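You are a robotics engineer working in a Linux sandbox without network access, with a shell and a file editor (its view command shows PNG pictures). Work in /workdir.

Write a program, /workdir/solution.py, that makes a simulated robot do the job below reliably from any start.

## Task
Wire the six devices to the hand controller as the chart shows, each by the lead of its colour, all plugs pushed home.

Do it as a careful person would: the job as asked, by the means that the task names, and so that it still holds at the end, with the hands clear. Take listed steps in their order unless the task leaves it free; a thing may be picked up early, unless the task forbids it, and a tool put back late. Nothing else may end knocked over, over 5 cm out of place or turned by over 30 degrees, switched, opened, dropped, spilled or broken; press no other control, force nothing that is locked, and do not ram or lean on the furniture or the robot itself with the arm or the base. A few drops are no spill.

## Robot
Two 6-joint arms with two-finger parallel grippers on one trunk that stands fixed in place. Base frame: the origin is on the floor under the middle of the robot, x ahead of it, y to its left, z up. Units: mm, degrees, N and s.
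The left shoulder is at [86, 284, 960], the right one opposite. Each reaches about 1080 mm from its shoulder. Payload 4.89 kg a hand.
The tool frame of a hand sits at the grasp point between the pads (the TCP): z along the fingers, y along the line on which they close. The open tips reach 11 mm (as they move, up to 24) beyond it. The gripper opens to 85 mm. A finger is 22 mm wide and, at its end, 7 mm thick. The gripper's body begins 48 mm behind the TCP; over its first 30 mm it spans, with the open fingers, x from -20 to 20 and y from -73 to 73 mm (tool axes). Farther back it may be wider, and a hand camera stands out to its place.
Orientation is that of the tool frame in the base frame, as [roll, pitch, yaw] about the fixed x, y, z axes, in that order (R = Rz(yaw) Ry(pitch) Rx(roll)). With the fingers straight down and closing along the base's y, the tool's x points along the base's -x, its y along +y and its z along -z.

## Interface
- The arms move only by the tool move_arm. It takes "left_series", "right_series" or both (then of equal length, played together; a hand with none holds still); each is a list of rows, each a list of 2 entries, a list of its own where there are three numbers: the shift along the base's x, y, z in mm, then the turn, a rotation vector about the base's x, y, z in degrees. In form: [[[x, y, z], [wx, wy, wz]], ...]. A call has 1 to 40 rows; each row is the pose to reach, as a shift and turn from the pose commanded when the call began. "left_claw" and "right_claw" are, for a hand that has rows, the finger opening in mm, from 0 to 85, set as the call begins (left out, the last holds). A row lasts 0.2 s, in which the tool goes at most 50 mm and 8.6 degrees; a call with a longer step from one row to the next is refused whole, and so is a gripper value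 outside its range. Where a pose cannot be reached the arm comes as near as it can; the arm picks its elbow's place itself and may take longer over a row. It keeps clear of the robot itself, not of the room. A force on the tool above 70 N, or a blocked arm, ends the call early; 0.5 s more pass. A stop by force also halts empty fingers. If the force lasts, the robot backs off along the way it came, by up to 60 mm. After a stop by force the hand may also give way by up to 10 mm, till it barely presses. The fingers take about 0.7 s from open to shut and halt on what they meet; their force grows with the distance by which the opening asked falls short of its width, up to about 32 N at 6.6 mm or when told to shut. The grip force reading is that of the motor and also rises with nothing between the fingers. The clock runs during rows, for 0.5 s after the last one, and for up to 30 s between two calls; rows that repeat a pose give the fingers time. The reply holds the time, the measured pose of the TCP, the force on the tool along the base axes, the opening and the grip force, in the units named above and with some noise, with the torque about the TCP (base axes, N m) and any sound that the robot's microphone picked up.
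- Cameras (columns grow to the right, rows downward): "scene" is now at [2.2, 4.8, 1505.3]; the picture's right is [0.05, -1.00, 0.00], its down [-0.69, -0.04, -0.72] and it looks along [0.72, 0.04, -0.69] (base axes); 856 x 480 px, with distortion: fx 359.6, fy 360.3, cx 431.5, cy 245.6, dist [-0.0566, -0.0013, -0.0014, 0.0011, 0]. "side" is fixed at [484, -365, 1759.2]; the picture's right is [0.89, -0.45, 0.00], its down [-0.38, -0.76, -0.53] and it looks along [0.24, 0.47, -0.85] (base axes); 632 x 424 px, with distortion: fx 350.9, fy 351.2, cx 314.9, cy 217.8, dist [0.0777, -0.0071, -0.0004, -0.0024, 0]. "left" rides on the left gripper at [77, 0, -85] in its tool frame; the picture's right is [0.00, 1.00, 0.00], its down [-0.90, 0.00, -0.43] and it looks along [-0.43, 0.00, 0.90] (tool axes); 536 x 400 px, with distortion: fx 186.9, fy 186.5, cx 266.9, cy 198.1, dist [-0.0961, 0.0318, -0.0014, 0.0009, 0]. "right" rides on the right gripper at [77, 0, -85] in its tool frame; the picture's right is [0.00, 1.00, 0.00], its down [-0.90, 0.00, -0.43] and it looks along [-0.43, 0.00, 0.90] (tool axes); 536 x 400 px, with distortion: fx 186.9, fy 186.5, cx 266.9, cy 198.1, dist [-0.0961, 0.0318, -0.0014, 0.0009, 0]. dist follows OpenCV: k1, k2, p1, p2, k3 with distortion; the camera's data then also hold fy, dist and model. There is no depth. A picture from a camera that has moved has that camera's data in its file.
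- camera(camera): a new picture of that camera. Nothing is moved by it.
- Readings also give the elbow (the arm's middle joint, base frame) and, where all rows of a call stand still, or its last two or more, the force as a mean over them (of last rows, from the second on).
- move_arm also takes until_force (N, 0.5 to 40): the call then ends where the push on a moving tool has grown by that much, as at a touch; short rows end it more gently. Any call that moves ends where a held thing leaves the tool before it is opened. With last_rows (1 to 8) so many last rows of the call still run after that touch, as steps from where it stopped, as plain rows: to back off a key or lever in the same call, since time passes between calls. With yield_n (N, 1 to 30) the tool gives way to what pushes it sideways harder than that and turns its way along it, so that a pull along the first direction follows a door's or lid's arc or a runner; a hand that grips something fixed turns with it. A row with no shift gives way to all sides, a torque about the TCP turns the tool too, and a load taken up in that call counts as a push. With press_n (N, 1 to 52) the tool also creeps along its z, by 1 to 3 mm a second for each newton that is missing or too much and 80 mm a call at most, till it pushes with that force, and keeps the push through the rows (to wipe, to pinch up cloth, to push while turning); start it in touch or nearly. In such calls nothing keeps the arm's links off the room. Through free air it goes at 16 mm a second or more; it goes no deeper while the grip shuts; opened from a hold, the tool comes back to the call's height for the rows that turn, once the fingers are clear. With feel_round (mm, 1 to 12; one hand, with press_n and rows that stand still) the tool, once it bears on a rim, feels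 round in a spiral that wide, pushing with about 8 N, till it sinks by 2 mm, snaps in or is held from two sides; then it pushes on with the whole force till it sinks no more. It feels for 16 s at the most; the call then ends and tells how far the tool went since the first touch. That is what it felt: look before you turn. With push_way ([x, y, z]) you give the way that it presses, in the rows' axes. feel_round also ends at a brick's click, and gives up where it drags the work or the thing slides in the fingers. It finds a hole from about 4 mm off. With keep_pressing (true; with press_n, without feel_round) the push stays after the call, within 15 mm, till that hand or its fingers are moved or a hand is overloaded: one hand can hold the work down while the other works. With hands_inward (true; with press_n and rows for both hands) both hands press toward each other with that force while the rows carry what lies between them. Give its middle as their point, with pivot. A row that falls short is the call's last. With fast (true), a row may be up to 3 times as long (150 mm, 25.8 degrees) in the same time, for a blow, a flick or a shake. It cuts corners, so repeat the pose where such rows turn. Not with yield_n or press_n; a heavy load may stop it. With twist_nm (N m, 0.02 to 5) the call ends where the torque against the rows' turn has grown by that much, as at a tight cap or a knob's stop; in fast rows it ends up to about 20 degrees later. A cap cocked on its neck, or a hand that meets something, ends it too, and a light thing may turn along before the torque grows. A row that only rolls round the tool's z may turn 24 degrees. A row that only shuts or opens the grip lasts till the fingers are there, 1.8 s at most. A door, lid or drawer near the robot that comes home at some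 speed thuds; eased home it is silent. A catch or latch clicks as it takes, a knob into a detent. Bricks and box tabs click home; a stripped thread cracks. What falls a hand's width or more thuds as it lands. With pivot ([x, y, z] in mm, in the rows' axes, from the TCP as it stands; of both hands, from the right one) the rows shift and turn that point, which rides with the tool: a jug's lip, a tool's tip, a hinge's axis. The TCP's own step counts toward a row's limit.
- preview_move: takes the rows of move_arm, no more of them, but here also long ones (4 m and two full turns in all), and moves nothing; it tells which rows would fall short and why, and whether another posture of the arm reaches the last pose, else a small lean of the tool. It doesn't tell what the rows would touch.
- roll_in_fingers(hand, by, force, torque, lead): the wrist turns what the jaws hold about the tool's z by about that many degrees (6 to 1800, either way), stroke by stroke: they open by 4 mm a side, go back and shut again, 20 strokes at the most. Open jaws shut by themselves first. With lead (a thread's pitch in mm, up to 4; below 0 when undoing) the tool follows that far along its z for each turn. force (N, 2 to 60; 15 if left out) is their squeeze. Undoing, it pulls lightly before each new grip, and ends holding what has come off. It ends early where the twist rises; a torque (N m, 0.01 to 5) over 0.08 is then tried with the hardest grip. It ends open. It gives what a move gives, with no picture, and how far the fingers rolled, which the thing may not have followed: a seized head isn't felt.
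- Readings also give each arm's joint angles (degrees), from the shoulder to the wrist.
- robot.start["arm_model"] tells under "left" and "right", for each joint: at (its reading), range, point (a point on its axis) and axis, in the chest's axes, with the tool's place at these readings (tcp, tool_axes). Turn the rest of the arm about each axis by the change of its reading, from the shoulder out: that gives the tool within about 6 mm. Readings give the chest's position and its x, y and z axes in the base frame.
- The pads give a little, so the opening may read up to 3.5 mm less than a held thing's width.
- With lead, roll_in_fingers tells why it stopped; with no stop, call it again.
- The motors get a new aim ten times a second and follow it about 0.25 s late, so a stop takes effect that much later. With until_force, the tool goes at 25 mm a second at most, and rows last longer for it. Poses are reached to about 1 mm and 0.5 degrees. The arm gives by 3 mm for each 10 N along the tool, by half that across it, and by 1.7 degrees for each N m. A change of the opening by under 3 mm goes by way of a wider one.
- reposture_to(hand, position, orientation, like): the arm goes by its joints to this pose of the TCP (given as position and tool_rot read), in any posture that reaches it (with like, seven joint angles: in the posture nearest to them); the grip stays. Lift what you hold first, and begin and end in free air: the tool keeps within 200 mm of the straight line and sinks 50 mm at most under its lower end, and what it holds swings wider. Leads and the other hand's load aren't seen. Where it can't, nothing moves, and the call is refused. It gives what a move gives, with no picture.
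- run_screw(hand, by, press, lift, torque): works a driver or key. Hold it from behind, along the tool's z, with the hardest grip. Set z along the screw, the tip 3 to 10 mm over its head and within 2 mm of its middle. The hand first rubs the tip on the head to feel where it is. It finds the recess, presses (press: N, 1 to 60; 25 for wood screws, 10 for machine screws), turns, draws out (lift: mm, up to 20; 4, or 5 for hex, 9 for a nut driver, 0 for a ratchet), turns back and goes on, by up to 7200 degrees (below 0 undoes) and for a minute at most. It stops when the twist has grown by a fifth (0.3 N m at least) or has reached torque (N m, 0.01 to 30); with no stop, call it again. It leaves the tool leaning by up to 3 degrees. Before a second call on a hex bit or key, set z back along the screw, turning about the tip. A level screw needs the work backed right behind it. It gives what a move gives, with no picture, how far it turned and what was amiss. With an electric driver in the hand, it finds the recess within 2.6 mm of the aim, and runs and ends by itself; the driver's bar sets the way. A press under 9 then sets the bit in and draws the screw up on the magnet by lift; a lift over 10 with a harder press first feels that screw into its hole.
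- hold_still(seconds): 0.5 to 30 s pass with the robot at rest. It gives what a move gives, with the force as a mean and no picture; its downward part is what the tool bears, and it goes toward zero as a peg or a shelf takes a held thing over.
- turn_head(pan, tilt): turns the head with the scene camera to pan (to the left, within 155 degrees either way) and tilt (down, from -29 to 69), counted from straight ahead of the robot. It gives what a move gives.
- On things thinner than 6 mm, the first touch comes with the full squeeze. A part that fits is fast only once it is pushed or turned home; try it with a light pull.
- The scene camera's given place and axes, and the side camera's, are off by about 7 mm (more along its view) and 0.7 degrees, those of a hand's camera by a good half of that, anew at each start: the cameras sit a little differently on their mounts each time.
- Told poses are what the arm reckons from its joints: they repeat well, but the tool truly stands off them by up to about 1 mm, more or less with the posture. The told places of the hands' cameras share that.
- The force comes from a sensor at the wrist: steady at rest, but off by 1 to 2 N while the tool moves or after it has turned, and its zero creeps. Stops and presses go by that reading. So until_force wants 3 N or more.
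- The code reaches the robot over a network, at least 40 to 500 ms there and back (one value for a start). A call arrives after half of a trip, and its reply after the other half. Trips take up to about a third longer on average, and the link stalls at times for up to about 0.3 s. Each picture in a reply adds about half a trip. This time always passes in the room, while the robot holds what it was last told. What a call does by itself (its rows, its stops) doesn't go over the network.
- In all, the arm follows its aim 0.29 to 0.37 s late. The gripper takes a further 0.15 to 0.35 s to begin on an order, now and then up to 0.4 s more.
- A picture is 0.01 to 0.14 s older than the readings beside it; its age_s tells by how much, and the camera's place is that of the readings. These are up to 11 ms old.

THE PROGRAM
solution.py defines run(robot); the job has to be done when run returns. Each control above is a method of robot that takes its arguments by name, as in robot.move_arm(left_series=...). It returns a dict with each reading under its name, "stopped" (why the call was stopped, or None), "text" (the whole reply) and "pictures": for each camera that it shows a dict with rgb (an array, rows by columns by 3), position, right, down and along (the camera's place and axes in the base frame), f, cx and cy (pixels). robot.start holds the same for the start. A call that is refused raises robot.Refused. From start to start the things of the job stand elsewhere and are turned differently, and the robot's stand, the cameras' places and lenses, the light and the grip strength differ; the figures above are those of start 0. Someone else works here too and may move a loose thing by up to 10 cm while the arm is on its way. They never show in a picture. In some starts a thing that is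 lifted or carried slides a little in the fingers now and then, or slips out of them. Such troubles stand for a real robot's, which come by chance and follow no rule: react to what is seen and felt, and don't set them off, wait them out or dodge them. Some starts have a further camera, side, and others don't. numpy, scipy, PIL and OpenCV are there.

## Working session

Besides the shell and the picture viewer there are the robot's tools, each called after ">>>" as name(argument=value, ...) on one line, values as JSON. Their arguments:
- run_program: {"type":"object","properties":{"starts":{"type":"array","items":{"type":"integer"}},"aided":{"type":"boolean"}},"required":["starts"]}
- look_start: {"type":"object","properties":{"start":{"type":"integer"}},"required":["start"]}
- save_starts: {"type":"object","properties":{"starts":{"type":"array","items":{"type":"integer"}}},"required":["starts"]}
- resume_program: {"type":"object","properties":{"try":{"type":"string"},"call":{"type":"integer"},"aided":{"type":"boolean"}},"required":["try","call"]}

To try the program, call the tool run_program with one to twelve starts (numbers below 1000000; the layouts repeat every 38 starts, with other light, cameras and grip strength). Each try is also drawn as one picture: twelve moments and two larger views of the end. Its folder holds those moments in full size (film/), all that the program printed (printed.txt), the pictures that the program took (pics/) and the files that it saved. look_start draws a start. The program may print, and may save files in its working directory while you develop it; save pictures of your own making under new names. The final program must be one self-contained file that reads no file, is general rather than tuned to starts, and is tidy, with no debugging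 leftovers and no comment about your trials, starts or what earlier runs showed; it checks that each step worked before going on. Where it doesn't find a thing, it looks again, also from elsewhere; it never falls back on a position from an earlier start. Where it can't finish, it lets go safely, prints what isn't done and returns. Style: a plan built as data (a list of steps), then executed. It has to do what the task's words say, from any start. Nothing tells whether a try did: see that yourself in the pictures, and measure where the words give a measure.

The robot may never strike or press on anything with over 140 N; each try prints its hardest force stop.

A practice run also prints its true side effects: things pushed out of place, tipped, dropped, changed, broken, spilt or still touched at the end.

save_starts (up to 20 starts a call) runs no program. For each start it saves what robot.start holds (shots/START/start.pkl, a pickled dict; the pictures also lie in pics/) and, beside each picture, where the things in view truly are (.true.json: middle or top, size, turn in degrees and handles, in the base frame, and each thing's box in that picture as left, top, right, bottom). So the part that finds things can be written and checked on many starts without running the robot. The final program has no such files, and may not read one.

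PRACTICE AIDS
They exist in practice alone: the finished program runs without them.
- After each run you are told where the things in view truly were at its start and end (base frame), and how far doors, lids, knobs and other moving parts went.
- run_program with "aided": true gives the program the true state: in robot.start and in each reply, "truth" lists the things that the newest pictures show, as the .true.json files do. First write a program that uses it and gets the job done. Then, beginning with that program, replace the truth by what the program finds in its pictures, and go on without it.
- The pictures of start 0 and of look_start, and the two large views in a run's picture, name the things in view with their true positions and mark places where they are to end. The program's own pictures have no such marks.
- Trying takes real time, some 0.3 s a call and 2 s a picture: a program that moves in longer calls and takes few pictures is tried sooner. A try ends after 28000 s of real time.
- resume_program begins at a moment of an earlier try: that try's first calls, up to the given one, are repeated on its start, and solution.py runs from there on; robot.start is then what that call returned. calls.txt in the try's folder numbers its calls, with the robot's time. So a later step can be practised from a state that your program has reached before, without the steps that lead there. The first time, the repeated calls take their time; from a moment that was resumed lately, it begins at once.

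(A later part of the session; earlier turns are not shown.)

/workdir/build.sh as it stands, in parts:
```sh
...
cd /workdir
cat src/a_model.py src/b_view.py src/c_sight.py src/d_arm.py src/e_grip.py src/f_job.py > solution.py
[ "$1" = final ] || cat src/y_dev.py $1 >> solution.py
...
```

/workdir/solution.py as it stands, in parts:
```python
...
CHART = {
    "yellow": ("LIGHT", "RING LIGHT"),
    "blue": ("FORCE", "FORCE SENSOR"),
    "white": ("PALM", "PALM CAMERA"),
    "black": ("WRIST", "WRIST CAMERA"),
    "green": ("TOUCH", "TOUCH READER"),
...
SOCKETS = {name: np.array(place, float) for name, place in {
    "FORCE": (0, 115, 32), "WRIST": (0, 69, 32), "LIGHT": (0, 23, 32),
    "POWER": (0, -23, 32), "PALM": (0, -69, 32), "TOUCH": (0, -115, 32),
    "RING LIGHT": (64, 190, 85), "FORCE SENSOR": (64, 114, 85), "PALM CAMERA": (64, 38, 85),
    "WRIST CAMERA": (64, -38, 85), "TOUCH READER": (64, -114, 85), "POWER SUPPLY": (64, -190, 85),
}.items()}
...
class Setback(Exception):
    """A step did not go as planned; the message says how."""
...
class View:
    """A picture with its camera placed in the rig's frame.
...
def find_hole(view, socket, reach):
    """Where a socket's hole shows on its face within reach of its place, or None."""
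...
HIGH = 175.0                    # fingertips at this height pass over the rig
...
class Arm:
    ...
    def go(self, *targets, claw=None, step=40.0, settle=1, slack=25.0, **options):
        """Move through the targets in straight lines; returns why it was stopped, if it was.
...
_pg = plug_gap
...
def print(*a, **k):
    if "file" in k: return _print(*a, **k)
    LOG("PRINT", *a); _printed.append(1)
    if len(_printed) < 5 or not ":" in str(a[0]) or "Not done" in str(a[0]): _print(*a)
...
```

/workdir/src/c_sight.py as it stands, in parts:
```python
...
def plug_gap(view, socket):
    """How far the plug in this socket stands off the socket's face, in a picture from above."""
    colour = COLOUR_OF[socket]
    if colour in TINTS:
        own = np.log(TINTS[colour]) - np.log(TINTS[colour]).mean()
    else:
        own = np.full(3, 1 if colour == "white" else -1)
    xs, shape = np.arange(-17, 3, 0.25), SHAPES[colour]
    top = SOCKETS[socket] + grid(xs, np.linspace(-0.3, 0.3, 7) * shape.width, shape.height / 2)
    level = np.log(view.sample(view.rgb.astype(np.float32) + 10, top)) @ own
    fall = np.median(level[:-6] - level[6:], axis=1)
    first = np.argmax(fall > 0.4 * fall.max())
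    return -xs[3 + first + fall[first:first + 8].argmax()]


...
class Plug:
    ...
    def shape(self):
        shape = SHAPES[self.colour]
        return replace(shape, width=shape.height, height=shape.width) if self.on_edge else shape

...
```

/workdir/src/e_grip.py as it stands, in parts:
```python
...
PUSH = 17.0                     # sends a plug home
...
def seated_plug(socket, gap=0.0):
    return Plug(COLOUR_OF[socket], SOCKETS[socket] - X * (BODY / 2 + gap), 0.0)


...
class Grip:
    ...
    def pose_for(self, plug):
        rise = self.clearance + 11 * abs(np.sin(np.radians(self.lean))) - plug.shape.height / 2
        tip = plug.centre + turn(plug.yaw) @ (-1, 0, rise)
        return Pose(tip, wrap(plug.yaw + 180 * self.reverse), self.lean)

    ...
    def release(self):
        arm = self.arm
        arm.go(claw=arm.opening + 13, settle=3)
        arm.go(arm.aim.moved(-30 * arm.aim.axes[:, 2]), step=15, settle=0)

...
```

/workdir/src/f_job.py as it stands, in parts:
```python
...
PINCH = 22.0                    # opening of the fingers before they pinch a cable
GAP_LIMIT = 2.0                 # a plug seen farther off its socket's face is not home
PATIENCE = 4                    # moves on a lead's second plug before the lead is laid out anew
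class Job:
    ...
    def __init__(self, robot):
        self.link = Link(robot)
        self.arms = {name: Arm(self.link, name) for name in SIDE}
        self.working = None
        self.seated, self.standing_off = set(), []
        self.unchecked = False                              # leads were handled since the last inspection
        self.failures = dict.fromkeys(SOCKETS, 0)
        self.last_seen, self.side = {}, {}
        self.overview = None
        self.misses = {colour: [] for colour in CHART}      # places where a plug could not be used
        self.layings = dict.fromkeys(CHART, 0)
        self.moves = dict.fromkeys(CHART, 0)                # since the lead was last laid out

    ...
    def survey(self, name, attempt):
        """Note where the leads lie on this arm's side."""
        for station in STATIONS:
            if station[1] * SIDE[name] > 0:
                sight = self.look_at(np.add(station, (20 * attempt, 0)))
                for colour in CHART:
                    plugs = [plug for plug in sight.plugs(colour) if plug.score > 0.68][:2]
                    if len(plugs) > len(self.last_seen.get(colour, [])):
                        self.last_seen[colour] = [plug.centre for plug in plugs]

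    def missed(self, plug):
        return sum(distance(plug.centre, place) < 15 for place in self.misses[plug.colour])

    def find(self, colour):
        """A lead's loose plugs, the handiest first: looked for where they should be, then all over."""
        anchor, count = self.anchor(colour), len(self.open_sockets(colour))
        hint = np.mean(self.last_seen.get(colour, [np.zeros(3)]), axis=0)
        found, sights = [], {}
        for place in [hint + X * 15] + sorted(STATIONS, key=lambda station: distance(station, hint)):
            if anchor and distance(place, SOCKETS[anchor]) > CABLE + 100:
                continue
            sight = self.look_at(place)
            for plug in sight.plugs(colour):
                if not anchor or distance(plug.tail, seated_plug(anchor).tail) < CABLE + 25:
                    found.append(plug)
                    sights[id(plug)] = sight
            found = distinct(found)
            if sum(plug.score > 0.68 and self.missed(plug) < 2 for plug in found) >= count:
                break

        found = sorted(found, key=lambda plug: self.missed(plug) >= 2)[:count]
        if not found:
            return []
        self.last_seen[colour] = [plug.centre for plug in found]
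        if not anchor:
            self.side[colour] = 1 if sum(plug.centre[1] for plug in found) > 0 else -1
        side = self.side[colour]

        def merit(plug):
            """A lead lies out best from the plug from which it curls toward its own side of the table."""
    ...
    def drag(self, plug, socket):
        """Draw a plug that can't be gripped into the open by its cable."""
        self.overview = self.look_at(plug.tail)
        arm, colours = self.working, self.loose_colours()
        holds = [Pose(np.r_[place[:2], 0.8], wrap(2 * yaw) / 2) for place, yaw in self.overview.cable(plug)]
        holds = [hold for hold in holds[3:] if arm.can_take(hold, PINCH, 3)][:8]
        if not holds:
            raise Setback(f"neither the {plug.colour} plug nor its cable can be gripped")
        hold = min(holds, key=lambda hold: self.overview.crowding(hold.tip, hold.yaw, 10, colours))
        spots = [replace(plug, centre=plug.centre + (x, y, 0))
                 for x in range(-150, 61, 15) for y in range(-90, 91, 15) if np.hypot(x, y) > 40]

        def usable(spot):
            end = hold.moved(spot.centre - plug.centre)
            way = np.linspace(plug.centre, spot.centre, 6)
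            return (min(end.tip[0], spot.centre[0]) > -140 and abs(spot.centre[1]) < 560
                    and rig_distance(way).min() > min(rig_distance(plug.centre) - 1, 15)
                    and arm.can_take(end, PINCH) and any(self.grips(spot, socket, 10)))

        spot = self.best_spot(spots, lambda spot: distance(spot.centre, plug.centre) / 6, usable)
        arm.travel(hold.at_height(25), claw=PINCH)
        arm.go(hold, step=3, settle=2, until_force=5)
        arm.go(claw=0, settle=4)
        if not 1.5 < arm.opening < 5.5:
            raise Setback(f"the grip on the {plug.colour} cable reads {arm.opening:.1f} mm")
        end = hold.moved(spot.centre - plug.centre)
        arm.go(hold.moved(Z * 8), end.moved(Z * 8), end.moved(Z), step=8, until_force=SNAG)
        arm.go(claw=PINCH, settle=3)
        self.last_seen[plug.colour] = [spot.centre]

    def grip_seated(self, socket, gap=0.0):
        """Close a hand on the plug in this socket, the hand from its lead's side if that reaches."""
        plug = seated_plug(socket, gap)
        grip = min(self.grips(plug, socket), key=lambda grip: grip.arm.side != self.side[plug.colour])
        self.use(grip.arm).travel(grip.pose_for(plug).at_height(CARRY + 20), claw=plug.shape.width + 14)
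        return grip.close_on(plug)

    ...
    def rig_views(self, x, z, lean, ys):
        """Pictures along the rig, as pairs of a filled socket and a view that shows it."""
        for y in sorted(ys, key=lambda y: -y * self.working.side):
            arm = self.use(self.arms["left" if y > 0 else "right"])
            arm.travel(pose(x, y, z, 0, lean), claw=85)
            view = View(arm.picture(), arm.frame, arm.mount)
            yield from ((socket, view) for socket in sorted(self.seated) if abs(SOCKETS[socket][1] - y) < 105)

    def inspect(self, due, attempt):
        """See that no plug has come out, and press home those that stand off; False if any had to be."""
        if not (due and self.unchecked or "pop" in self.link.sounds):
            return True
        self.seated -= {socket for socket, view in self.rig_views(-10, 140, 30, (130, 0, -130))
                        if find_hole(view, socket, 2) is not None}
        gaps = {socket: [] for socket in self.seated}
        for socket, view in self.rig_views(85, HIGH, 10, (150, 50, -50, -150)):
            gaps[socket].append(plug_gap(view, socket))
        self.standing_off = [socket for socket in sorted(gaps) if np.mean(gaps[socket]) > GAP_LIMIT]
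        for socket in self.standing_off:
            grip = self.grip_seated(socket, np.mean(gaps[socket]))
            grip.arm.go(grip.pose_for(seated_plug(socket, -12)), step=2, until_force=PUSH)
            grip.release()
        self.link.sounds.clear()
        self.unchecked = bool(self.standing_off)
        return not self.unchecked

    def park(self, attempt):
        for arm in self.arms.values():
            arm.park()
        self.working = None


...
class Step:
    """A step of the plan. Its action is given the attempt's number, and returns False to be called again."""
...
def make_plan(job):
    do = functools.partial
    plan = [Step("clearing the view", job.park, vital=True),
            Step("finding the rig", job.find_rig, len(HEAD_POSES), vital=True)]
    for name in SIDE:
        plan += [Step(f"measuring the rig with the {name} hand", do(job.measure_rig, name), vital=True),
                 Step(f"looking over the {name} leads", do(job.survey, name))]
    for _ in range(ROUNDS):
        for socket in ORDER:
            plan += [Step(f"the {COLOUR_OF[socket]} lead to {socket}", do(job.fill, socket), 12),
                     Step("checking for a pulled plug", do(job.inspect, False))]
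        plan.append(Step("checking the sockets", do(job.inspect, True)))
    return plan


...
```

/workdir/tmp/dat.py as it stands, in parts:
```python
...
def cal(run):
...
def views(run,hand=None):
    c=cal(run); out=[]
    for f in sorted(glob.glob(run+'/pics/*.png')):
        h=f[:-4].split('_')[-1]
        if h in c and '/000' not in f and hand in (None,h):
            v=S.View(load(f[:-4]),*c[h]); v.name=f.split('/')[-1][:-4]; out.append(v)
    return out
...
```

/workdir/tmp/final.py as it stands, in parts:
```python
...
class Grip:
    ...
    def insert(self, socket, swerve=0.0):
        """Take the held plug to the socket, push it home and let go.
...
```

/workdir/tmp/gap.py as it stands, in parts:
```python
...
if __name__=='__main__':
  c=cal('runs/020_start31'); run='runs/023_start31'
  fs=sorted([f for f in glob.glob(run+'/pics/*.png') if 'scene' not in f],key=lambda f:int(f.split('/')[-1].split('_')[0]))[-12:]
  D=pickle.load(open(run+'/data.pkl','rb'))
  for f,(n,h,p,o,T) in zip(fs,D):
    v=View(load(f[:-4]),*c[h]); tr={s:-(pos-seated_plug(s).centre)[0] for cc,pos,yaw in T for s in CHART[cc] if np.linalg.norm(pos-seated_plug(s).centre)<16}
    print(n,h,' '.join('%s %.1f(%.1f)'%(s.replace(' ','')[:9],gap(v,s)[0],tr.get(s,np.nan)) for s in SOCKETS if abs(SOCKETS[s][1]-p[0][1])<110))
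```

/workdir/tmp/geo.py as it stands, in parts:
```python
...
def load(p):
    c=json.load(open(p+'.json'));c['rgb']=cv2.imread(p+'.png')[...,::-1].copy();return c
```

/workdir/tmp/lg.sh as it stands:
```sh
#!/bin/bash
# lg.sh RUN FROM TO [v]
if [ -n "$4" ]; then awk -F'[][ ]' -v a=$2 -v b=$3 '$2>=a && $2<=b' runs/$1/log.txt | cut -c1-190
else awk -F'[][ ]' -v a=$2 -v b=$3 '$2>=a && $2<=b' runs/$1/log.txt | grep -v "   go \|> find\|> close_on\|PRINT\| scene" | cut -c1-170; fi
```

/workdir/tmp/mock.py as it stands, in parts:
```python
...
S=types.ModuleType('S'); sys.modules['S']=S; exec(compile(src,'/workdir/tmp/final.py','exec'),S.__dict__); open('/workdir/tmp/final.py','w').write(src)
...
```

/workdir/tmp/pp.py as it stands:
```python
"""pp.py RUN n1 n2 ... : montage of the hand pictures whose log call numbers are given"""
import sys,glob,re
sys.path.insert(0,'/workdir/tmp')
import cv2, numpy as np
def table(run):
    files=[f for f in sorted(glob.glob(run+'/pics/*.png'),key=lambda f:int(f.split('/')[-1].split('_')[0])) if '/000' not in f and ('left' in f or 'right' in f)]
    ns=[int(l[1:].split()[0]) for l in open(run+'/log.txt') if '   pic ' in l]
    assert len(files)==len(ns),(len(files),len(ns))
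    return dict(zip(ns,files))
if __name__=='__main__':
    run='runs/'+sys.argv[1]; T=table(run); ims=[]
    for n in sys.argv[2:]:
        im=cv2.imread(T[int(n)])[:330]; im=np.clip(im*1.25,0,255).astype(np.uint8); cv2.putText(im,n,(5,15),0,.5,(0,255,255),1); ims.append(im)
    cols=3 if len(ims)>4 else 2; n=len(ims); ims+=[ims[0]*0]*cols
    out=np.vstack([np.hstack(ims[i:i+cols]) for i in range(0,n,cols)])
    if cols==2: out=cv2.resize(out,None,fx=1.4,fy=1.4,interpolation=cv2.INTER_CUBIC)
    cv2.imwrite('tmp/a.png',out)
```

View /workdir/tmp/a.png

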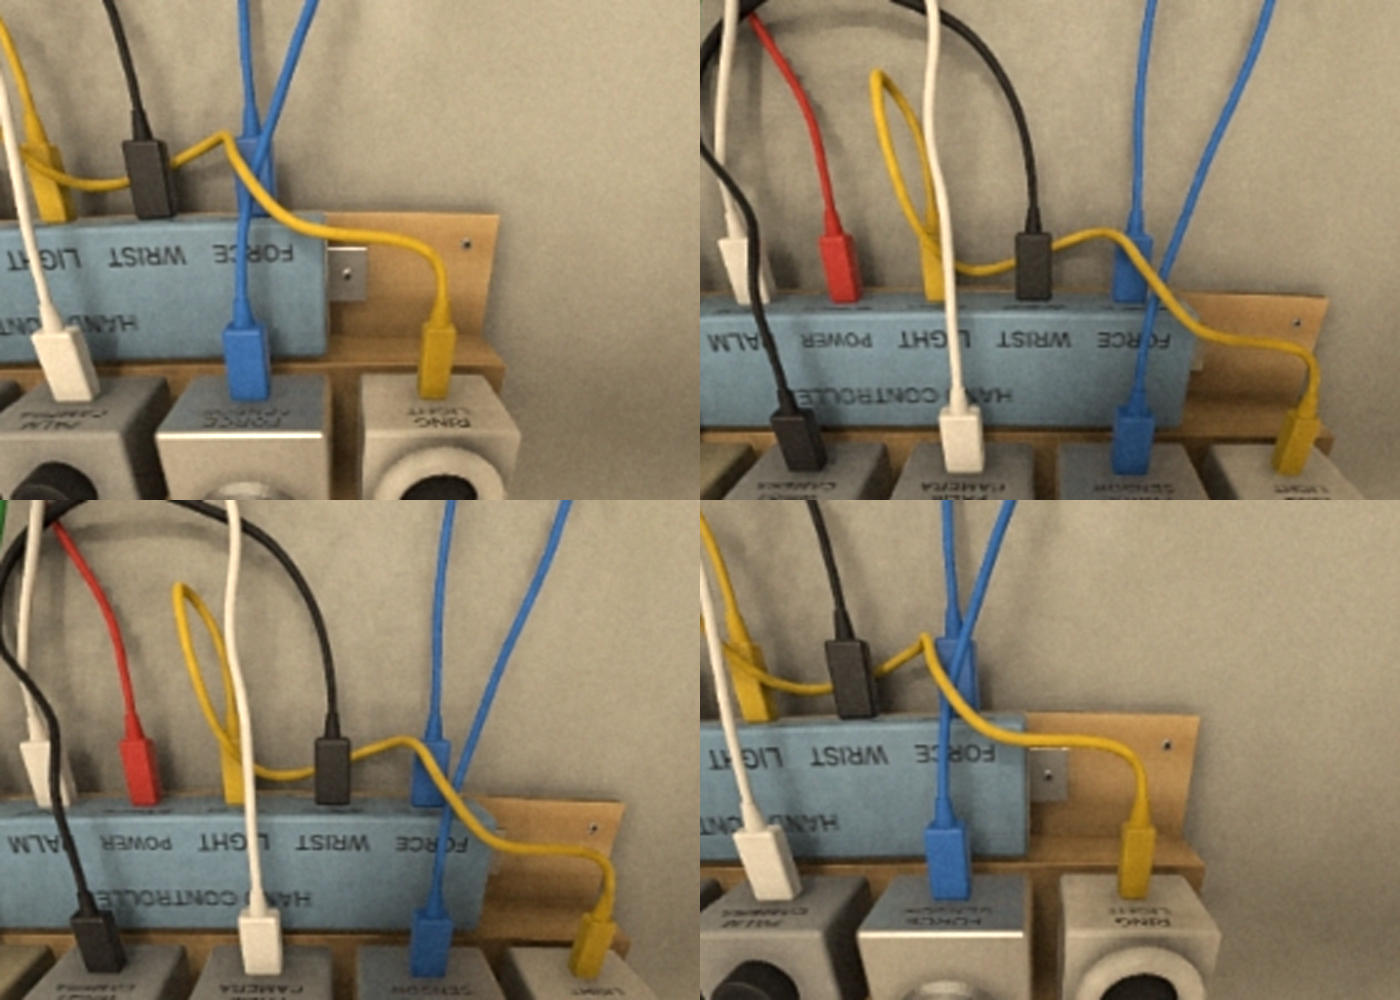

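```bash
cd /workdir && grep -h "!! " runs/0{14,16,20,24}_*/log.txt | sed 's/^\[[0-9 ]*\] //; s/[0-9.]* mm//; s/\(yellow\|green\|blue\|white\|black\|red\|left\|right\)//g; s/row [0-9]*//' | cut -c1-110 | sort | uniq -c | sort -rn | head -20; grep "reads" runs/0{14,16,20,24}_*/log.txt | grep '!!' | cut -c6-120; cat runs/0{14,16,20,24}_*/log.txt | grep -c "> close_on"; python tmp/ins.py '024_*' | cut -c1-330
```

```text
     21 !! drag neither the  plug nor its cable can be gripped
     19 !! close_on the grip on the  plug reads 
     16 !! examine the  plug is not where it was seen
     11 !! close_on something is in the way of the fingers at the  plug
      5 !! insert the plug did not go home in RING LIGHT
      4 !! advance no  plug that can be gripped is seen
      3 !! insert the plug did not go home in TOUCH READER
      3 !! hoist the  hand was stopped: stopped in  ( hand): the force on the tool changed by as much as was asked; th
      2 !! insert the plug did not go home in TOUCH
      2 !! insert the plug did not go home in LIGHT
      2 !! insert the  hand was stopped: stopped in  ( hand): the held thing  the tool; the commanded pose is now the 
      2 !! drag the grip on the  cable reads 
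      2 !! advance the  plug can't be gripped as it lies
      1 !! put_down the  plug slipped out
      1 !! put_down the  hand was stopped: stopped in  ( hand): the force on the tool changed by as much as was asked;
      1 !! insert the plug did not go home in PALM CAMERA
      1 !! insert the plug did not go home in FORCE SENSOR
      1 !! insert the  plug slipped out
      1 !! insert the  hand was stopped: stopped in  ( hand): the force on the tool changed by as much as was asked; t
      1 !! hoist the  hand was stopped: stopped in  ( hand): the held thing  the tool; the commanded pose is now the m
014_start34/log.txt:[182 424] !! close_on the grip on the yellow plug reads 16.4 mm
014_start5/log.txt:[352 766] !! close_on the grip on the white plug reads 11.3 mm
014_start5/log.txt:[401 855] !! close_on the grip on the white plug reads 11.3 mm
014_start5/log.txt:[477 994] !! close_on the grip on the white plug reads 11.3 mm
014_start5/log.txt:[526 1083] !! close_on the grip on the white plug reads 10.8 mm
014_start5/log.txt:[625 1265] !! close_on the grip on the white plug reads 11.3 mm
016_start10/log.txt:[172 400] !! close_on the grip on the green plug reads 0.0 mm
016_start10/log.txt:[181 414] !! close_on the grip on the green plug reads 0.0 mm
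016_start10/log.txt:[202 453] !! drag the grip on the green cable reads 0.0 mm
016_start10/log.txt:[395 968] !! close_on the grip on the blue plug reads 20.4 mm
016_start10/log.txt:[421 1013] !! close_on the grip on the blue plug reads 20.4 mm
016_start17/log.txt:[205 517] !! close_on the grip on the yellow plug reads 16.8 mm
016_start17/log.txt:[317 814] !! close_on the grip on the white plug reads 2.5 mm
016_start21/log.txt:[513 1446] !! close_on the grip on the black plug reads 20.0 mm
016_start21/log.txt:[523 1470] !! close_on the grip on the black plug reads 20.5 mm
016_start6/log.txt:[290 817] !! close_on the grip on the white plug reads 0.0 mm
020_start23/log.txt:[120 279] !! close_on the grip on the blue plug reads 21.2 mm
020_start25/log.txt:[619 1538] !! close_on the grip on the black plug reads 14.3 mm
020_start25/log.txt:[670 1648] !! drag the grip on the black cable reads 0.0 mm
020_start33/log.txt:[197 462] !! close_on the grip on the red plug reads 18.2 mm
024_start59/log.txt:[521 1186] !! close_on the grip on the blue plug reads 0.0 mm
584
024_35 121 FORCE SENSOR c4.8 dx-1.5 dz1.2 | push x-2.8 y-0.8 z+2.3 l20  | push x-0.5 y-0.6 z+0.8 l23  | push x+2.0 y-0.5 z-0.1 l25 SNAP | < is_fast True
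024_35 205 RING LIGHT c5.0 dx0.7 dz3.2 | push x-7.7 y-0.9 z+4.1 l20  | push x-7.0 y-0.3 z+3.0 l22  | push x-5.3 y-0.7 z+1.3 l26  | push x-1.1 y-0.5 z-0.3 l30 SNAP | < is_fast True
024_35 251 POWER SUPPLY c1.2 None | push x-4.4 y+0.0 z+0.1 l20  | push x-2.0 y-0.2 z-1.7 l23 SNAP | < is_fast True
024_36 224 POWER SUPPLY c4.9 None | push x-0.6 y-0.7 z+2.4 l20  | push x+0.4 y-0.9 z+1.2 l22 SNAP | < is_fast True
024_36 289 PALM CAMERA c2.0 dx-0.5 dz8.9 | push x-9.3 y-0.4 z+0.1 l19  | feel x-6.4 y-2.5 z+7.5 l12  | push x-6.3 y-1.8 z+2.9 l23  | push x-6.0 y-1.9 z+1.2 l26  | push x-5.5 y-1.8 z-0.3 l29  | push x-5.1 y-1.8 z+3.7 l20  | push x-5.0 y-1.9 z+4.9 l17  | push x-5.1 y-1.9 z+6.2 l14  | > draw_out <left l20 c2.
024_36 317 PALM CAMERA c1.6 dx-0.1 dz6.9 | push x-3.9 y-1.1 z+2.5 l20  | push x-2.7 y-1.3 z+1.2 l23  | push x-1.8 y-1.3 z-0.5 l26  | push x-1.2 y-1.1 z-1.3 l29  | push x-0.6 y-1.2 z+1.3 l20  | push x-0.4 y-1.2 z+1.9 l17  | push x-0.3 y-1.2 z+2.1 l14  | feel x-1.1 y-2.1 z-1.0 l14  | push x+2.4 y-1.7 z-4.5 l23 SNAP | > draw_out <l
024_37 162 RING LIGHT c5.3 dx2.8 dz1.2 | push x+5.0 y+0.4 z+3.7 l20  | push x+5.8 y+0.7 z+3.2 l22  | push x+5.9 y+0.5 z+2.1 l26  | push x+6.0 y+0.8 z+1.3 l29  | feel x+5.7 y+0.0 z+1.0 l29  | push x+5.8 y+0.5 z+1.8 l26  | push x+6.0 y+0.7 z+1.0 l29  | > draw_out <right l20 c5
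024_37 294 PALM CAMERA c1.5 dx0.4 dz3.8 | push x-2.9 y+0.3 z+0.6 l20  | push x-0.5 y+0.5 z-1.0 l23 SNAP | < is_fast True
024_40 276 PALM CAMERA c1.3 dx0.4 dz2.8 | push x-1.1 y-0.9 z+0.1 l20  | push x+0.8 y-1.1 z-0.9 l22 SNAP | < is_fast True
024_48 347 PALM CAMERA c1.2 dx0.8 dz4.4 | push x-4.9 y-0.3 z+0.6 l20  | feel x-4.4 y+0.3 z+2.9 l13  | push x-1.3 y-0.3 z-0.9 l22 SNAP | < is_fast True
024_50 123 FORCE SENSOR c4.4 dx-2.1 dz0.5 | push x-2.0 y-0.5 z+2.1 l20  | push x+0.6 y-0.4 z+0.9 l23  | push x+3.1 y-0.4 z-0.2 l26 SNAP | < is_fast True
024_50 167 RING LIGHT c1.5 dx4.0 dz2.8 | push x-5.6 y-0.6 z-1.1 l20  | push x-2.2 y-0.4 z-2.6 l23 SNAP | < is_fast True
024_50 272 PALM CAMERA c1.2 dx-0.7 dz2.0 | push x-2.1 y-0.6 z+0.0 l20  | push x-0.4 y-0.2 z-0.8 l22 SNAP | < is_fast True
024_55 162 RING LIGHT c1.4 dx1.3 dz0.2 | push x-3.2 y+0.3 z+0.2 l20  | push x+0.0 y+0.3 z-1.0 l22 SNAP | < is_fast True
024_55 290 PALM CAMERA c4.6 dx0.5 dz-1.6 | push x-7.9 y-0.4 z+2.5 l19  | feel x-1.9 y-0.5 z+8.7 l12  | push x-0.4 y-0.4 z+4.7 l22 SNAP | < is_fast True
024_59 082 TOUCH READER c4.9 dx2.5 dz-0.5 | push x-2.8 y+0.8 z+3.3 l20  | push x-1.7 y+0.7 z+2.4 l22  | push x+2.2 y+0.6 z+0.8 l26 SNAP | < is_fast True
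024_59 168 RING LIGHT c3.5 dx2.7 dz-0.5 | push x-7.1 y+1.0 z+2.8 l20  | push x-5.8 y+0.7 z+1.2 l23  | push x-1.2 y+0.9 z-0.5 l26 SNAP | < is_fast True
024_59 275 PALM CAMERA c1.8 dx0.1 dz2.7 | push x-4.4 y-0.1 z+1.1 l20  | feel x-3.5 y-0.7 z+3.5 l11  | push x+0.1 y-0.3 z-1.1 l23 SNAP | < is_fast True
024_69 081 TOUCH READER c4.6 dx-2.7 dz4.5 | push x-11.8 y-0.6 z+1.8 l20  | feel x+2.1 y-0.2 z-1.7 l17 SNAP | < is_fast True
024_69 166 RING LIGHT c4.8 dx3.6 dz2.5 | push x-6.0 y+0.2 z+1.3 l20  | push x-5.0 y+0.2 z-0.3 l23  | push x-0.5 y+0.1 z-1.7 l26 SNAP | < is_fast True
024_69 272 PALM CAMERA c7.8 dx-4.2 dz0.0 |  | !! insert the white plug
148
```

```bash
cd /workdir && grep -n "== fill RING" runs/024_start48/log.txt runs/024_start35/log.txt; tmp/lg.sh 024_start48 155 185 v | cut -c1-170
```

```text
runs/024_start48/log.txt:140:[155 366] == fill RING LIGHT 0
runs/024_start48/log.txt:156:[163 380] == fill RING LIGHT 1
runs/024_start48/log.txt:173:[171 395] == fill RING LIGHT 2
runs/024_start48/log.txt:196:[191 435] == fill RING LIGHT 3
runs/024_start48/log.txt:218:[211 474] == fill RING LIGHT 4
runs/024_start48/log.txt:238:[233 542] == fill RING LIGHT 5
runs/024_start35/log.txt:143:[156 367] == fill RING LIGHT 0
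runs/024_start35/log.txt:159:[164 381] == fill RING LIGHT 1
runs/024_start35/log.txt:176:[172 397] == fill RING LIGHT 2
runs/024_start35/log.txt:199:[195 446] == fill RING LIGHT 3
[155 366] == fill RING LIGHT 0
[155 366] > find  yellow
[158 370]    pic right <[-59.8, -252.3, 174.7] y-0 l5> w 85.3
[158 370]       true black [-67.5, -238.7, 3.8] 1.0
[158 370] < find [<yellow [-41.1, -288.3, 6.0] y-75 s0.89>]
[158 370] > examine <right l20 c1.5> <yellow [-41.1, -288.3, 6.0] y-75 s0.89>
[159 375]    go r <[-41.7, -287.1, 65.2] y-75 l20> F [-2.1, -0.1, 1.5] w 26.0 {'claw': 26} 
[160 375]    pic right <[-41.7, -287.1, 65.2] y-75 l20> w 26.0
[160 375]       true yellow [-41.6, -289.8, 6.8] -101.0
[160 375] < examine [<yellow [-40.7, -291.4, 6.0] y-67 s1.05>, ]
[160 375] > close_on <right l20 c4.5> <yellow [-40.7, -291.4, 6.0] y-67 s1.05>
[162 380]    go r <[-41.1, -290.0, 12.3] y-67 l20> F [0.0, -0.4, -0.5] w 26.0 {'until_force': 7} the force on the tool ch
[162 380] !! close_on something is in the way of the fingers at the yellow plug
[162 380] scene
[163 380] PRINT the yellow lead to RING LIGHT: something is in the way of the fingers at the yellow plug
[163 380] > let_go 
[163 380] == fill RING LIGHT 1
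[163 380] > find  yellow
[166 386]    pic right <[-26.5, -288.6, 175.0] y-0 l5> w 85.3
[166 386]       true yellow [-41.6, -289.8, 6.8] -100.0
[166 386]       true black [-11.5, -270.7, 3.8] 0.0
[166 386] < find [<yellow [-41.3, -288.7, 6.0] y-72 s0.91>]
[166 386] > examine <right l20 c1.5> <yellow [-41.3, -288.7, 6.0] y-72 s0.91>
[167 391]    go r <[-41.6, -287.3, 65.0] y-72 l20> F [0.0, -0.2, -0.2] w 26.0 {'claw': 26} 
[168 391]    pic right <[-41.6, -287.3, 65.0] y-72 l20> w 26.0
[168 391]       true yellow [-41.6, -289.8, 6.8] -100.0
[168 391] < examine [<yellow [-41.1, -291.1, 6.0] y-68 s1.05>, ]
[168 391] > close_on <right l20 c4.5> <yellow [-41.1, -291.1, 6.0] y-68 s1.05>
[170 395]    go r <[-40.8, -290.0, 11.5] y-68 l20> F [-0.3, -0.0, 0.0] w 26.0 {'until_force': 7} the force on the tool ch
[170 395] !! close_on something is in the way of the fingers at the yellow plug
[170 395] scene
[171 395] PRINT the yellow lead to RING LIGHT: something is in the way of the fingers at the yellow plug
[171 395] > let_go 
[171 395] == fill RING LIGHT 2
[171 395] > find  yellow
[174 401]    pic right <[-26.4, -288.6, 175.6] y0 l5> w 85.3
[174 401]       true yellow [-41.6, -289.8, 6.8] -100.0
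[174 401]       true black [-10.5, -270.7, 3.8] 0.0
[176 404]    pic right <[-40.1, -300.2, 174.5] y-0 l5> w 85.3
[176 404]       true yellow [-41.6, -289.8, 6.8] -100.0
[178 407]    pic right <[110.4, -400.3, 175.5] y-0 l15> w 85.3
[180 411]    pic right <[-40.4, -0.1, 174.9] y0 l5> w 85.3
[183 419]    pic left <[-39.9, 299.8, 174.4] y0 l5> w 85.3
[185 421]    pic left <[110.2, 400.1, 175.1] y-0 l15> w 85.3
[185 421] < find [<yellow [-59.7, -228.2, 6.0] y107 s0.62>]
```

```bash
cd /workdir && python - <<'EOF'
import sys; sys.path.insert(0,'tmp')
import cv2,numpy as np
from pp import table
ims=[]
for r,ns in (('48',(158,160)),('35',(159,161)),('36',(282,284,312)),('69',(267,))):
    T=table('runs/024_start'+r)
    for n in ns:
        n=min(T,key=lambda k:abs(k-n))
        im=cv2.resize(cv2.imread(T[n])[20:270,143:393],None,fx=1.7,fy=1.7,interpolation=cv2.INTER_CUBIC); im=np.clip(im*1.2,0,255).astype(np.uint8); cv2.putText(im,f'{r} {n}',(5,15),0,.5,(0,255,255),1); ims.append(im)
cv2.imwrite('tmp/a.png',np.vstack([np.hstack(ims[:4]),np.hstack(ims[4:])]))
EOF
tmp/lg.sh 024_start36 278 345 v | cut -c1-150 | grep -v "press_n"
```

```text
[278 698]    go l <[-15.6, -70.0, 32.7] y-0 l21> F [5.0, -3.9, 1.3] w 16.8 {} 
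[279 700]    go l <[-15.4, -70.1, 33.1] y-0 l19> F [-0.8, -0.1, 2.1] w 16.8 {'until_force': 12} the force on the tool ch
[279 700] < is_fast True
[280 702]    go l <[-15.4, -68.9, 32.2] y-0 l19> F [0.3, 0.7, -0.1] w 30.0 {'claw': 29.8} 
[281 703] == fill PALM CAMERA 0
[281 703] > find  white
[284 707]    pic left <[-59.5, 205.7, 175.0] y0 l5> w 85.3
[284 707]       true white [-71.1, 198.6, 13.8] 61.0
[284 707] < find [<white [-69.8, 199.1, 5.5] y70 s0.89>]
[284 707] > examine <left l20 c1.5> <white [-69.8, 199.1, 5.5] y70 s0.89>
[285 712]    go l <[-70.3, 198.1, 64.6] y70 l20> F [3.1, 2.6, -1.3] w 30.8 {'claw': 31} 
[286 712]    pic left <[-70.3, 198.1, 64.6] y70 l20> w 30.8
[286 712]       true white [-71.1, 198.6, 13.8] 61.0
[286 712] < examine [<white [-71.1, 199.1, 5.5] y69 s0.52>, ]
[286 712] > close_on <left l20 c1.5> <white [-71.1, 199.1, 5.5] y69 s0.52>
[288 717]    go l <[-71.6, 197.9, 5.7] y69 l20> F [0.6, -0.3, 0.0] w 30.8 {'until_force': 7} 
[289 719]    go l <[-71.6, 197.8, 5.7] y69 l20> F [0.6, -0.5, 0.0] w 17.2 {'claw': 0} 
[289 719] < close_on <left l20 c2.0>
[289 719] > insert <left l20 c2.0> PALM CAMERA 0
[293 731]    go l <[32.1, 37.9, 84.9] y-0 l20> F [-3.3, -2.1, 1.4] w 16.8 {} 
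[294 733]    go l <[38.7, 37.6, 85.1] y-0 l19> F [-2.9, 0.5, -0.4] w 16.8 {'until_force': 17.0} the force on the tool ch
[301 757] > draw_out <left l20 c2.0> PALM CAMERA
[302 761]    go l <[22.4, 38.1, 84.4] y-0 l21> F [0.4, 0.0, -0.7] w 16.8 {} 
[302 761] !! insert the plug did not go home in PALM CAMERA
[302 761] PRINT PALM CAMERA: the plug did not go home in PALM CAMERA
[302 761] > put_down  <left l20 c2.0> PALM CAMERA
[302 761] < best_spot <white [-70.0, 225.0, 5.5] y70 s0.00>
[304 766] > lay <left l20 c2.0> <white [-70.0, 225.0, 5.5] y70 s0.00>
[306 770]    go l <[-70.2, 223.4, 6.2] y70 l20> F [-0.2, 0.4, 0.3] w 16.8 {'until_force': 6} 
[307 772]    go l <[-70.3, 223.3, 6.2] y70 l20> F [0.1, 0.6, 0.6] w 30.0 {'claw': 29.8} 
[308 773] scene
[309 773] == fill PALM CAMERA 1
[309 773] > find  white
[312 779]    pic left <[-55.3, 225.2, 174.9] y0 l5> w 85.3
[312 779]       true white [-69.1, 224.6, 11.8] 72.0
[312 779] < find [<white [-68.0, 225.3, 5.5] y80 s0.88>]
[312 779] > examine <left l20 c1.5> <white [-68.0, 225.3, 5.5] y80 s0.88>
[313 784]    go l <[-68.1, 224.6, 65.0] y80 l20> F [0.1, 0.7, 0.1] w 30.8 {'claw': 31} 
[314 784]    pic left <[-68.1, 224.6, 65.0] y80 l20> w 30.8
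[314 784]       true white [-69.1, 224.6, 11.8] 72.0
[314 784] < examine [<white [-70.4, 225.3, 5.5] y67 s0.77>, ]
[314 784] > close_on <left l20 c1.5> <white [-70.4, 225.3, 5.5] y67 s0.77>
[316 789]    go l <[-70.8, 224.0, 5.1] y67 l20> F [-0.0, 0.5, 0.0] w 30.8 {'until_force': 7} 
[317 791]    go l <[-70.7, 223.9, 5.4] y67 l20> F [-0.1, 0.2, 1.0] w 17.2 {'claw': 0} 
[317 791] < close_on <left l20 c1.6>
[317 791] > insert <left l20 c1.6> PALM CAMERA 0
[321 803]    go l <[32.8, 38.4, 85.1] y0 l20> F [-2.9, -1.9, 0.9] w 16.8 {} 
[322 806]    go l <[44.1, 36.9, 87.5] y-0 l20> F [0.8, -1.9, 2.8] w 16.8 {'until_force': 17.0} the force on the tool ch
[331 835]    go l <[50.4, 36.3, 80.5] y0 l23> F [-16.5, 6.0, -6.0] w 17.2 {} 
[332 837]    go l <[50.4, 36.3, 80.3] y-0 l23> F [-8.4, 5.6, -7.1] w 17.2 {} 
[333 838]    go l <[50.5, 36.3, 80.4] y-0 l23> F [-1.5, 0.7, 0.4] w 16.8 {'until_force': 12} the force on the tool ch
[333 838] < is_fast True
[334 840]    go l <[50.5, 36.3, 80.4] y-0 l23> F [-0.2, -0.4, 0.0] w 30.0 {'claw': 29.8} 
[335 841] scene
[336 841] == fill WRIST CAMERA 0
[336 841] > find  black
[340 850]    pic right <[-60.5, -205.8, 174.7] y-0 l5> w 85.3
[340 850] < find [<black [-101.1, -204.0, 5.5] y-64 s0.87>]
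[340 850] > examine <right l20 c1.5> <black [-101.1, -204.0, 5.5] y-64 s0.87>
[341 855]    go r <[-101.1, -203.1, 65.2] y-64 l20> F [0.6, 0.1, 2.3] w 31.6 {'claw': 31} 
[342 855]    pic right <[-101.1, -203.1, 65.2] y-64 l20> w 31.6
[342 855]       true black [-100.9, -205.2, 5.3] -64.0
[342 855] < examine [<black [-101.0, -202.4, 5.5] y-64 s1.01>, ]
[342 855] > close_on <right l20 c1.5> <black [-101.0, -202.4, 5.5] y-64 s1.01>
[344 860]    go r <[-102.0, -201.5, 5.4] y-64 l20> F [0.8, 0.0, 0.0] w 31.6 {'until_force': 7} 
[345 862]    go r <[-102.0, -201.5, 5.7] y-64 l20> F [0.6, 0.2, 0.6] w 17.2 {'claw': 0} 
[345 862] < close_on <right l20 c2.0>
[345 862] > insert <right l20 c2.0> WRIST CAMERA 0
```

View /workdir/tmp/a.png

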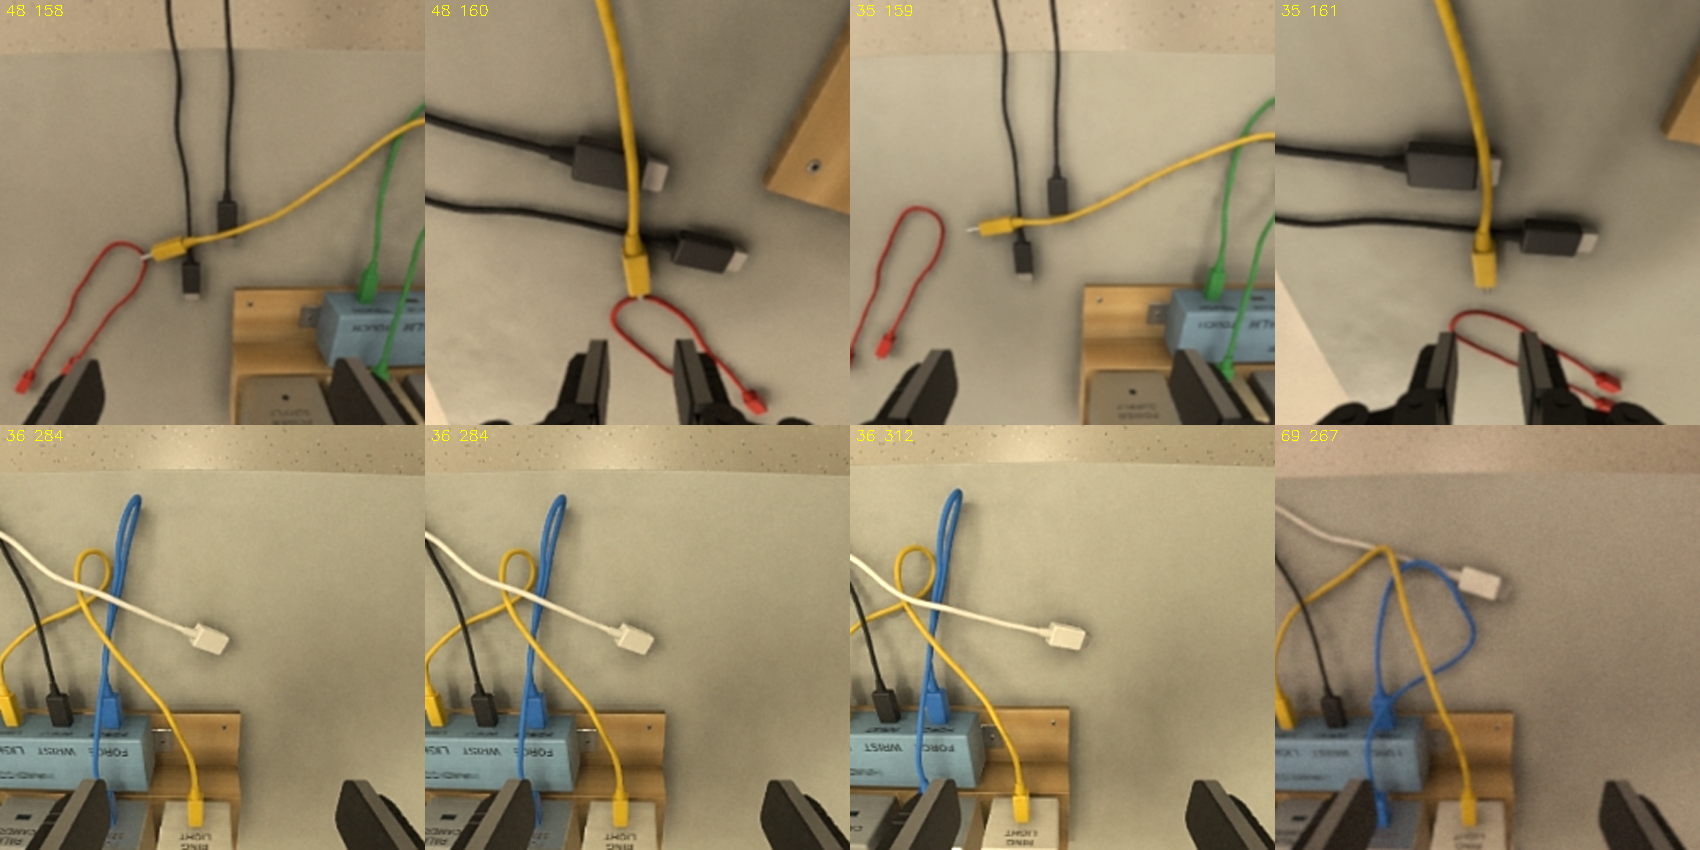

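```bash
cd /workdir && python - <<'EOF'
p='src/c_sight.py'; s=open(p).read()
s=s.replace('''    fall = np.median(level[:-6] - level[6:], axis=1)
''','''    level = np.maximum.accumulate(level[::-1])[::-1]        # fills in cables that cross the plug
    fall = np.median(level[:-6] - level[6:], axis=1)
''')
open(p,'w').write(s)
p='src/e_grip.py'; s=open(p).read()
s=s.replace('''        arm.go(claw=0, settle=4)
        for on_edge''','''        arm.go(claw=plug.shape.width + 2.5, settle=3)
        if arm.opening > plug.shape.width + 3.6:
            raise Setback(f"something is between the fingers and the {plug.colour} plug")
        arm.go(claw=0, settle=3)
        for on_edge''')
open(p,'w').write(s)
p='src/f_job.py'; s=open(p).read()
a=s.index('    def inspect('); b=s.index('    def park(self, attempt)')
s=s[:a]+'''    def inspect(self, due, attempt):
        """See which plugs have come out and which stand off their sockets, when that is due or after a pop."""
        if not (due and self.unchecked or "pop" in self.link.sounds):
            return
        self.seated -= {socket for socket, view in self.rig_views(-10, 140, 30, (130, 0, -130))
                        if find_hole(view, socket, 2) is not None}
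        gaps = {}
        for socket, view in self.rig_views(85, HIGH, 10, (160, 55, -55, -160)):
            gaps[socket] = min(plug_gap(view, socket), gaps.get(socket, np.inf))
        self.standing_off = {socket: gap for socket, gap in gaps.items() if gap > GAP_LIMIT}
        self.link.sounds.clear()
        self.unchecked = False

    def press_home(self, attempt):
        for socket, gap in list(self.standing_off.items()):
            grip = self.grip_seated(socket, gap)
            if grip.arm.go(grip.pose_for(seated_plug(socket, -14)), step=2, until_force=PUSH):
                del self.standing_off[socket]
            grip.release()
        return not self.standing_off

'''+s[b:]
s=s.replace("self.seated, self.standing_off = set(), []","self.seated, self.standing_off = set(), {}")
s=s.replace("abs(SOCKETS[socket][1] - y) < 105)","abs(SOCKETS[socket][1] - y) < 100)")
s=s.replace('''        plan.append(Step("checking the sockets", do(job.inspect, True)))
''','''        plan += [Step("checking the sockets", do(job.inspect, True)),
                 Step("pressing home plugs that stand off", job.press_home, 1)]
''')
s=s.replace('''            if sum(plug.score > 0.68 and self.missed(plug) < 2 for plug in found) >= count:
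                break

        found = sorted(found, key=lambda plug: self.missed(plug) >= 2)[:count]
''','''            if sum(self.trust(plug) > SURE for plug in found) >= count:
                break

        found = sorted(found, key=self.trust, reverse=True)[:count]
''')
s=s.replace('''    def find(self, colour):''','''    def trust(self, plug):
        return plug.score - 0.2 * (self.missed(plug) >= 2)

    def find(self, colour):''')
s=s.replace("if plug.score > 0.68][:2]","if plug.score > SURE][:2]")
s=s.replace("GAP_LIMIT = 2.0                 #","SURE = 0.68                     # the score of a plug that is seen for sure\nGAP_LIMIT = 2.2                 #")
open(p,'w').write(s)
EOF
./build.sh; python tmp/mock.py 0.08 0 10; python - <<'EOF'
import sys,glob,pickle,re; sys.path.insert(0,'/workdir/tmp')
from dat import *
from solution import *
from pp import table
c=cal('runs/020_start31'); run='runs/023_start31'
fs=sorted([f for f in glob.glob(run+'/pics/*.png') if 'scene' not in f],key=lambda f:int(f.split('/')[-1].split('_')[0]))[-12:]
D=pickle.load(open(run+'/data.pkl','rb'))
for f,(n,h,p,o,T) in list(zip(fs,D))[4:8]:
    v=View(load(f[:-4]),*c[h]); tr={s:-(pos-seated_plug(s).centre)[0] for cc,pos,yaw in T for s in CHART[cc] if np.linalg.norm(pos-seated_plug(s).centre)<16}
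    print(n,h,' '.join('%s %.1f(%.1f)'%(s.replace(' ','')[:9],S._pg(v,s),tr.get(s,np.nan)) for s in SOCKETS if abs(SOCKETS[s][1]-p[0][1])<110))
G=[]
for run in sorted(glob.glob('runs/024_*')):
    c=cal(run)
    try: T=table(run)
    except AssertionError: continue
    for l in open(run+'/log.txt'):
        m=re.match(r'\[(\d+) \d+\]    gap ([A-Z ]+) (-?[\d.]+)',l)
        if m:
            f=T[int(m[1])]; g=S._pg(View(load(f[:-4]),*c[f[:-4].split('_')[-1]]),m[2]); G.append(g)
            if g>1.7: print(run,m[1],m[2],g,m[3])
print(np.percentile(G,[0,5,50,95,100]))
EOF
```

```text
1417 solution.py
ok 10 of 10
80 left FORCE 2.0(2.1) WRIST 1.5(2.0) RINGLIGHT 0.8(-3.3) FORCESENS 3.8(4.1)
83 left FORCE 1.5(2.1) WRIST 1.5(2.0) LIGHT 1.0(2.4) POWER 2.8(nan) FORCESENS 3.5(4.1) PALMCAMER 3.2(3.0) WRISTCAME 4.8(3.9)
86 right LIGHT 1.0(2.2) POWER 2.5(nan) PALM 2.2(0.8) TOUCH -0.0(0.3) PALMCAMER 3.2(2.7) WRISTCAME 4.8(3.8) TOUCHREAD 9.0(9.3)
88 right PALM 2.0(0.8) TOUCH 0.2(0.3) TOUCHREAD 9.2(9.3) POWERSUPP 0.2(nan)
runs/024_start44 316 PALM 1.75 1.0
runs/024_start50 320 PALM 1.75 1.0
runs/024_start55 336 PALM CAMERA 2.0 1.5
runs/024_start55 339 PALM CAMERA 1.75 1.25
runs/024_start55 341 PALM 1.75 1.25
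runs/024_start59 319 RING LIGHT 2.0 2.0
runs/024_start59 324 TOUCH READER 1.75 1.75
runs/024_start59 349 TOUCH READER 1.75 1.75
runs/024_start59 381 FORCE 16.25 16.0
runs/024_start59 409 FORCE 10.75 13.75
runs/024_start59 436 FORCE 11.5 14.0
runs/024_start59 463 FORCE 8.75 12.25
runs/024_start59 485 TOUCH READER 1.75 1.75
runs/024_start59 490 FORCE 14.0 11.5
runs/024_start59 512 TOUCH READER 1.75 1.75
runs/024_start59 517 FORCE 16.25 15.0
runs/024_start63 320 PALM 1.75 0.75
[-1.75 -0.5   0.25  1.5  16.25]
```

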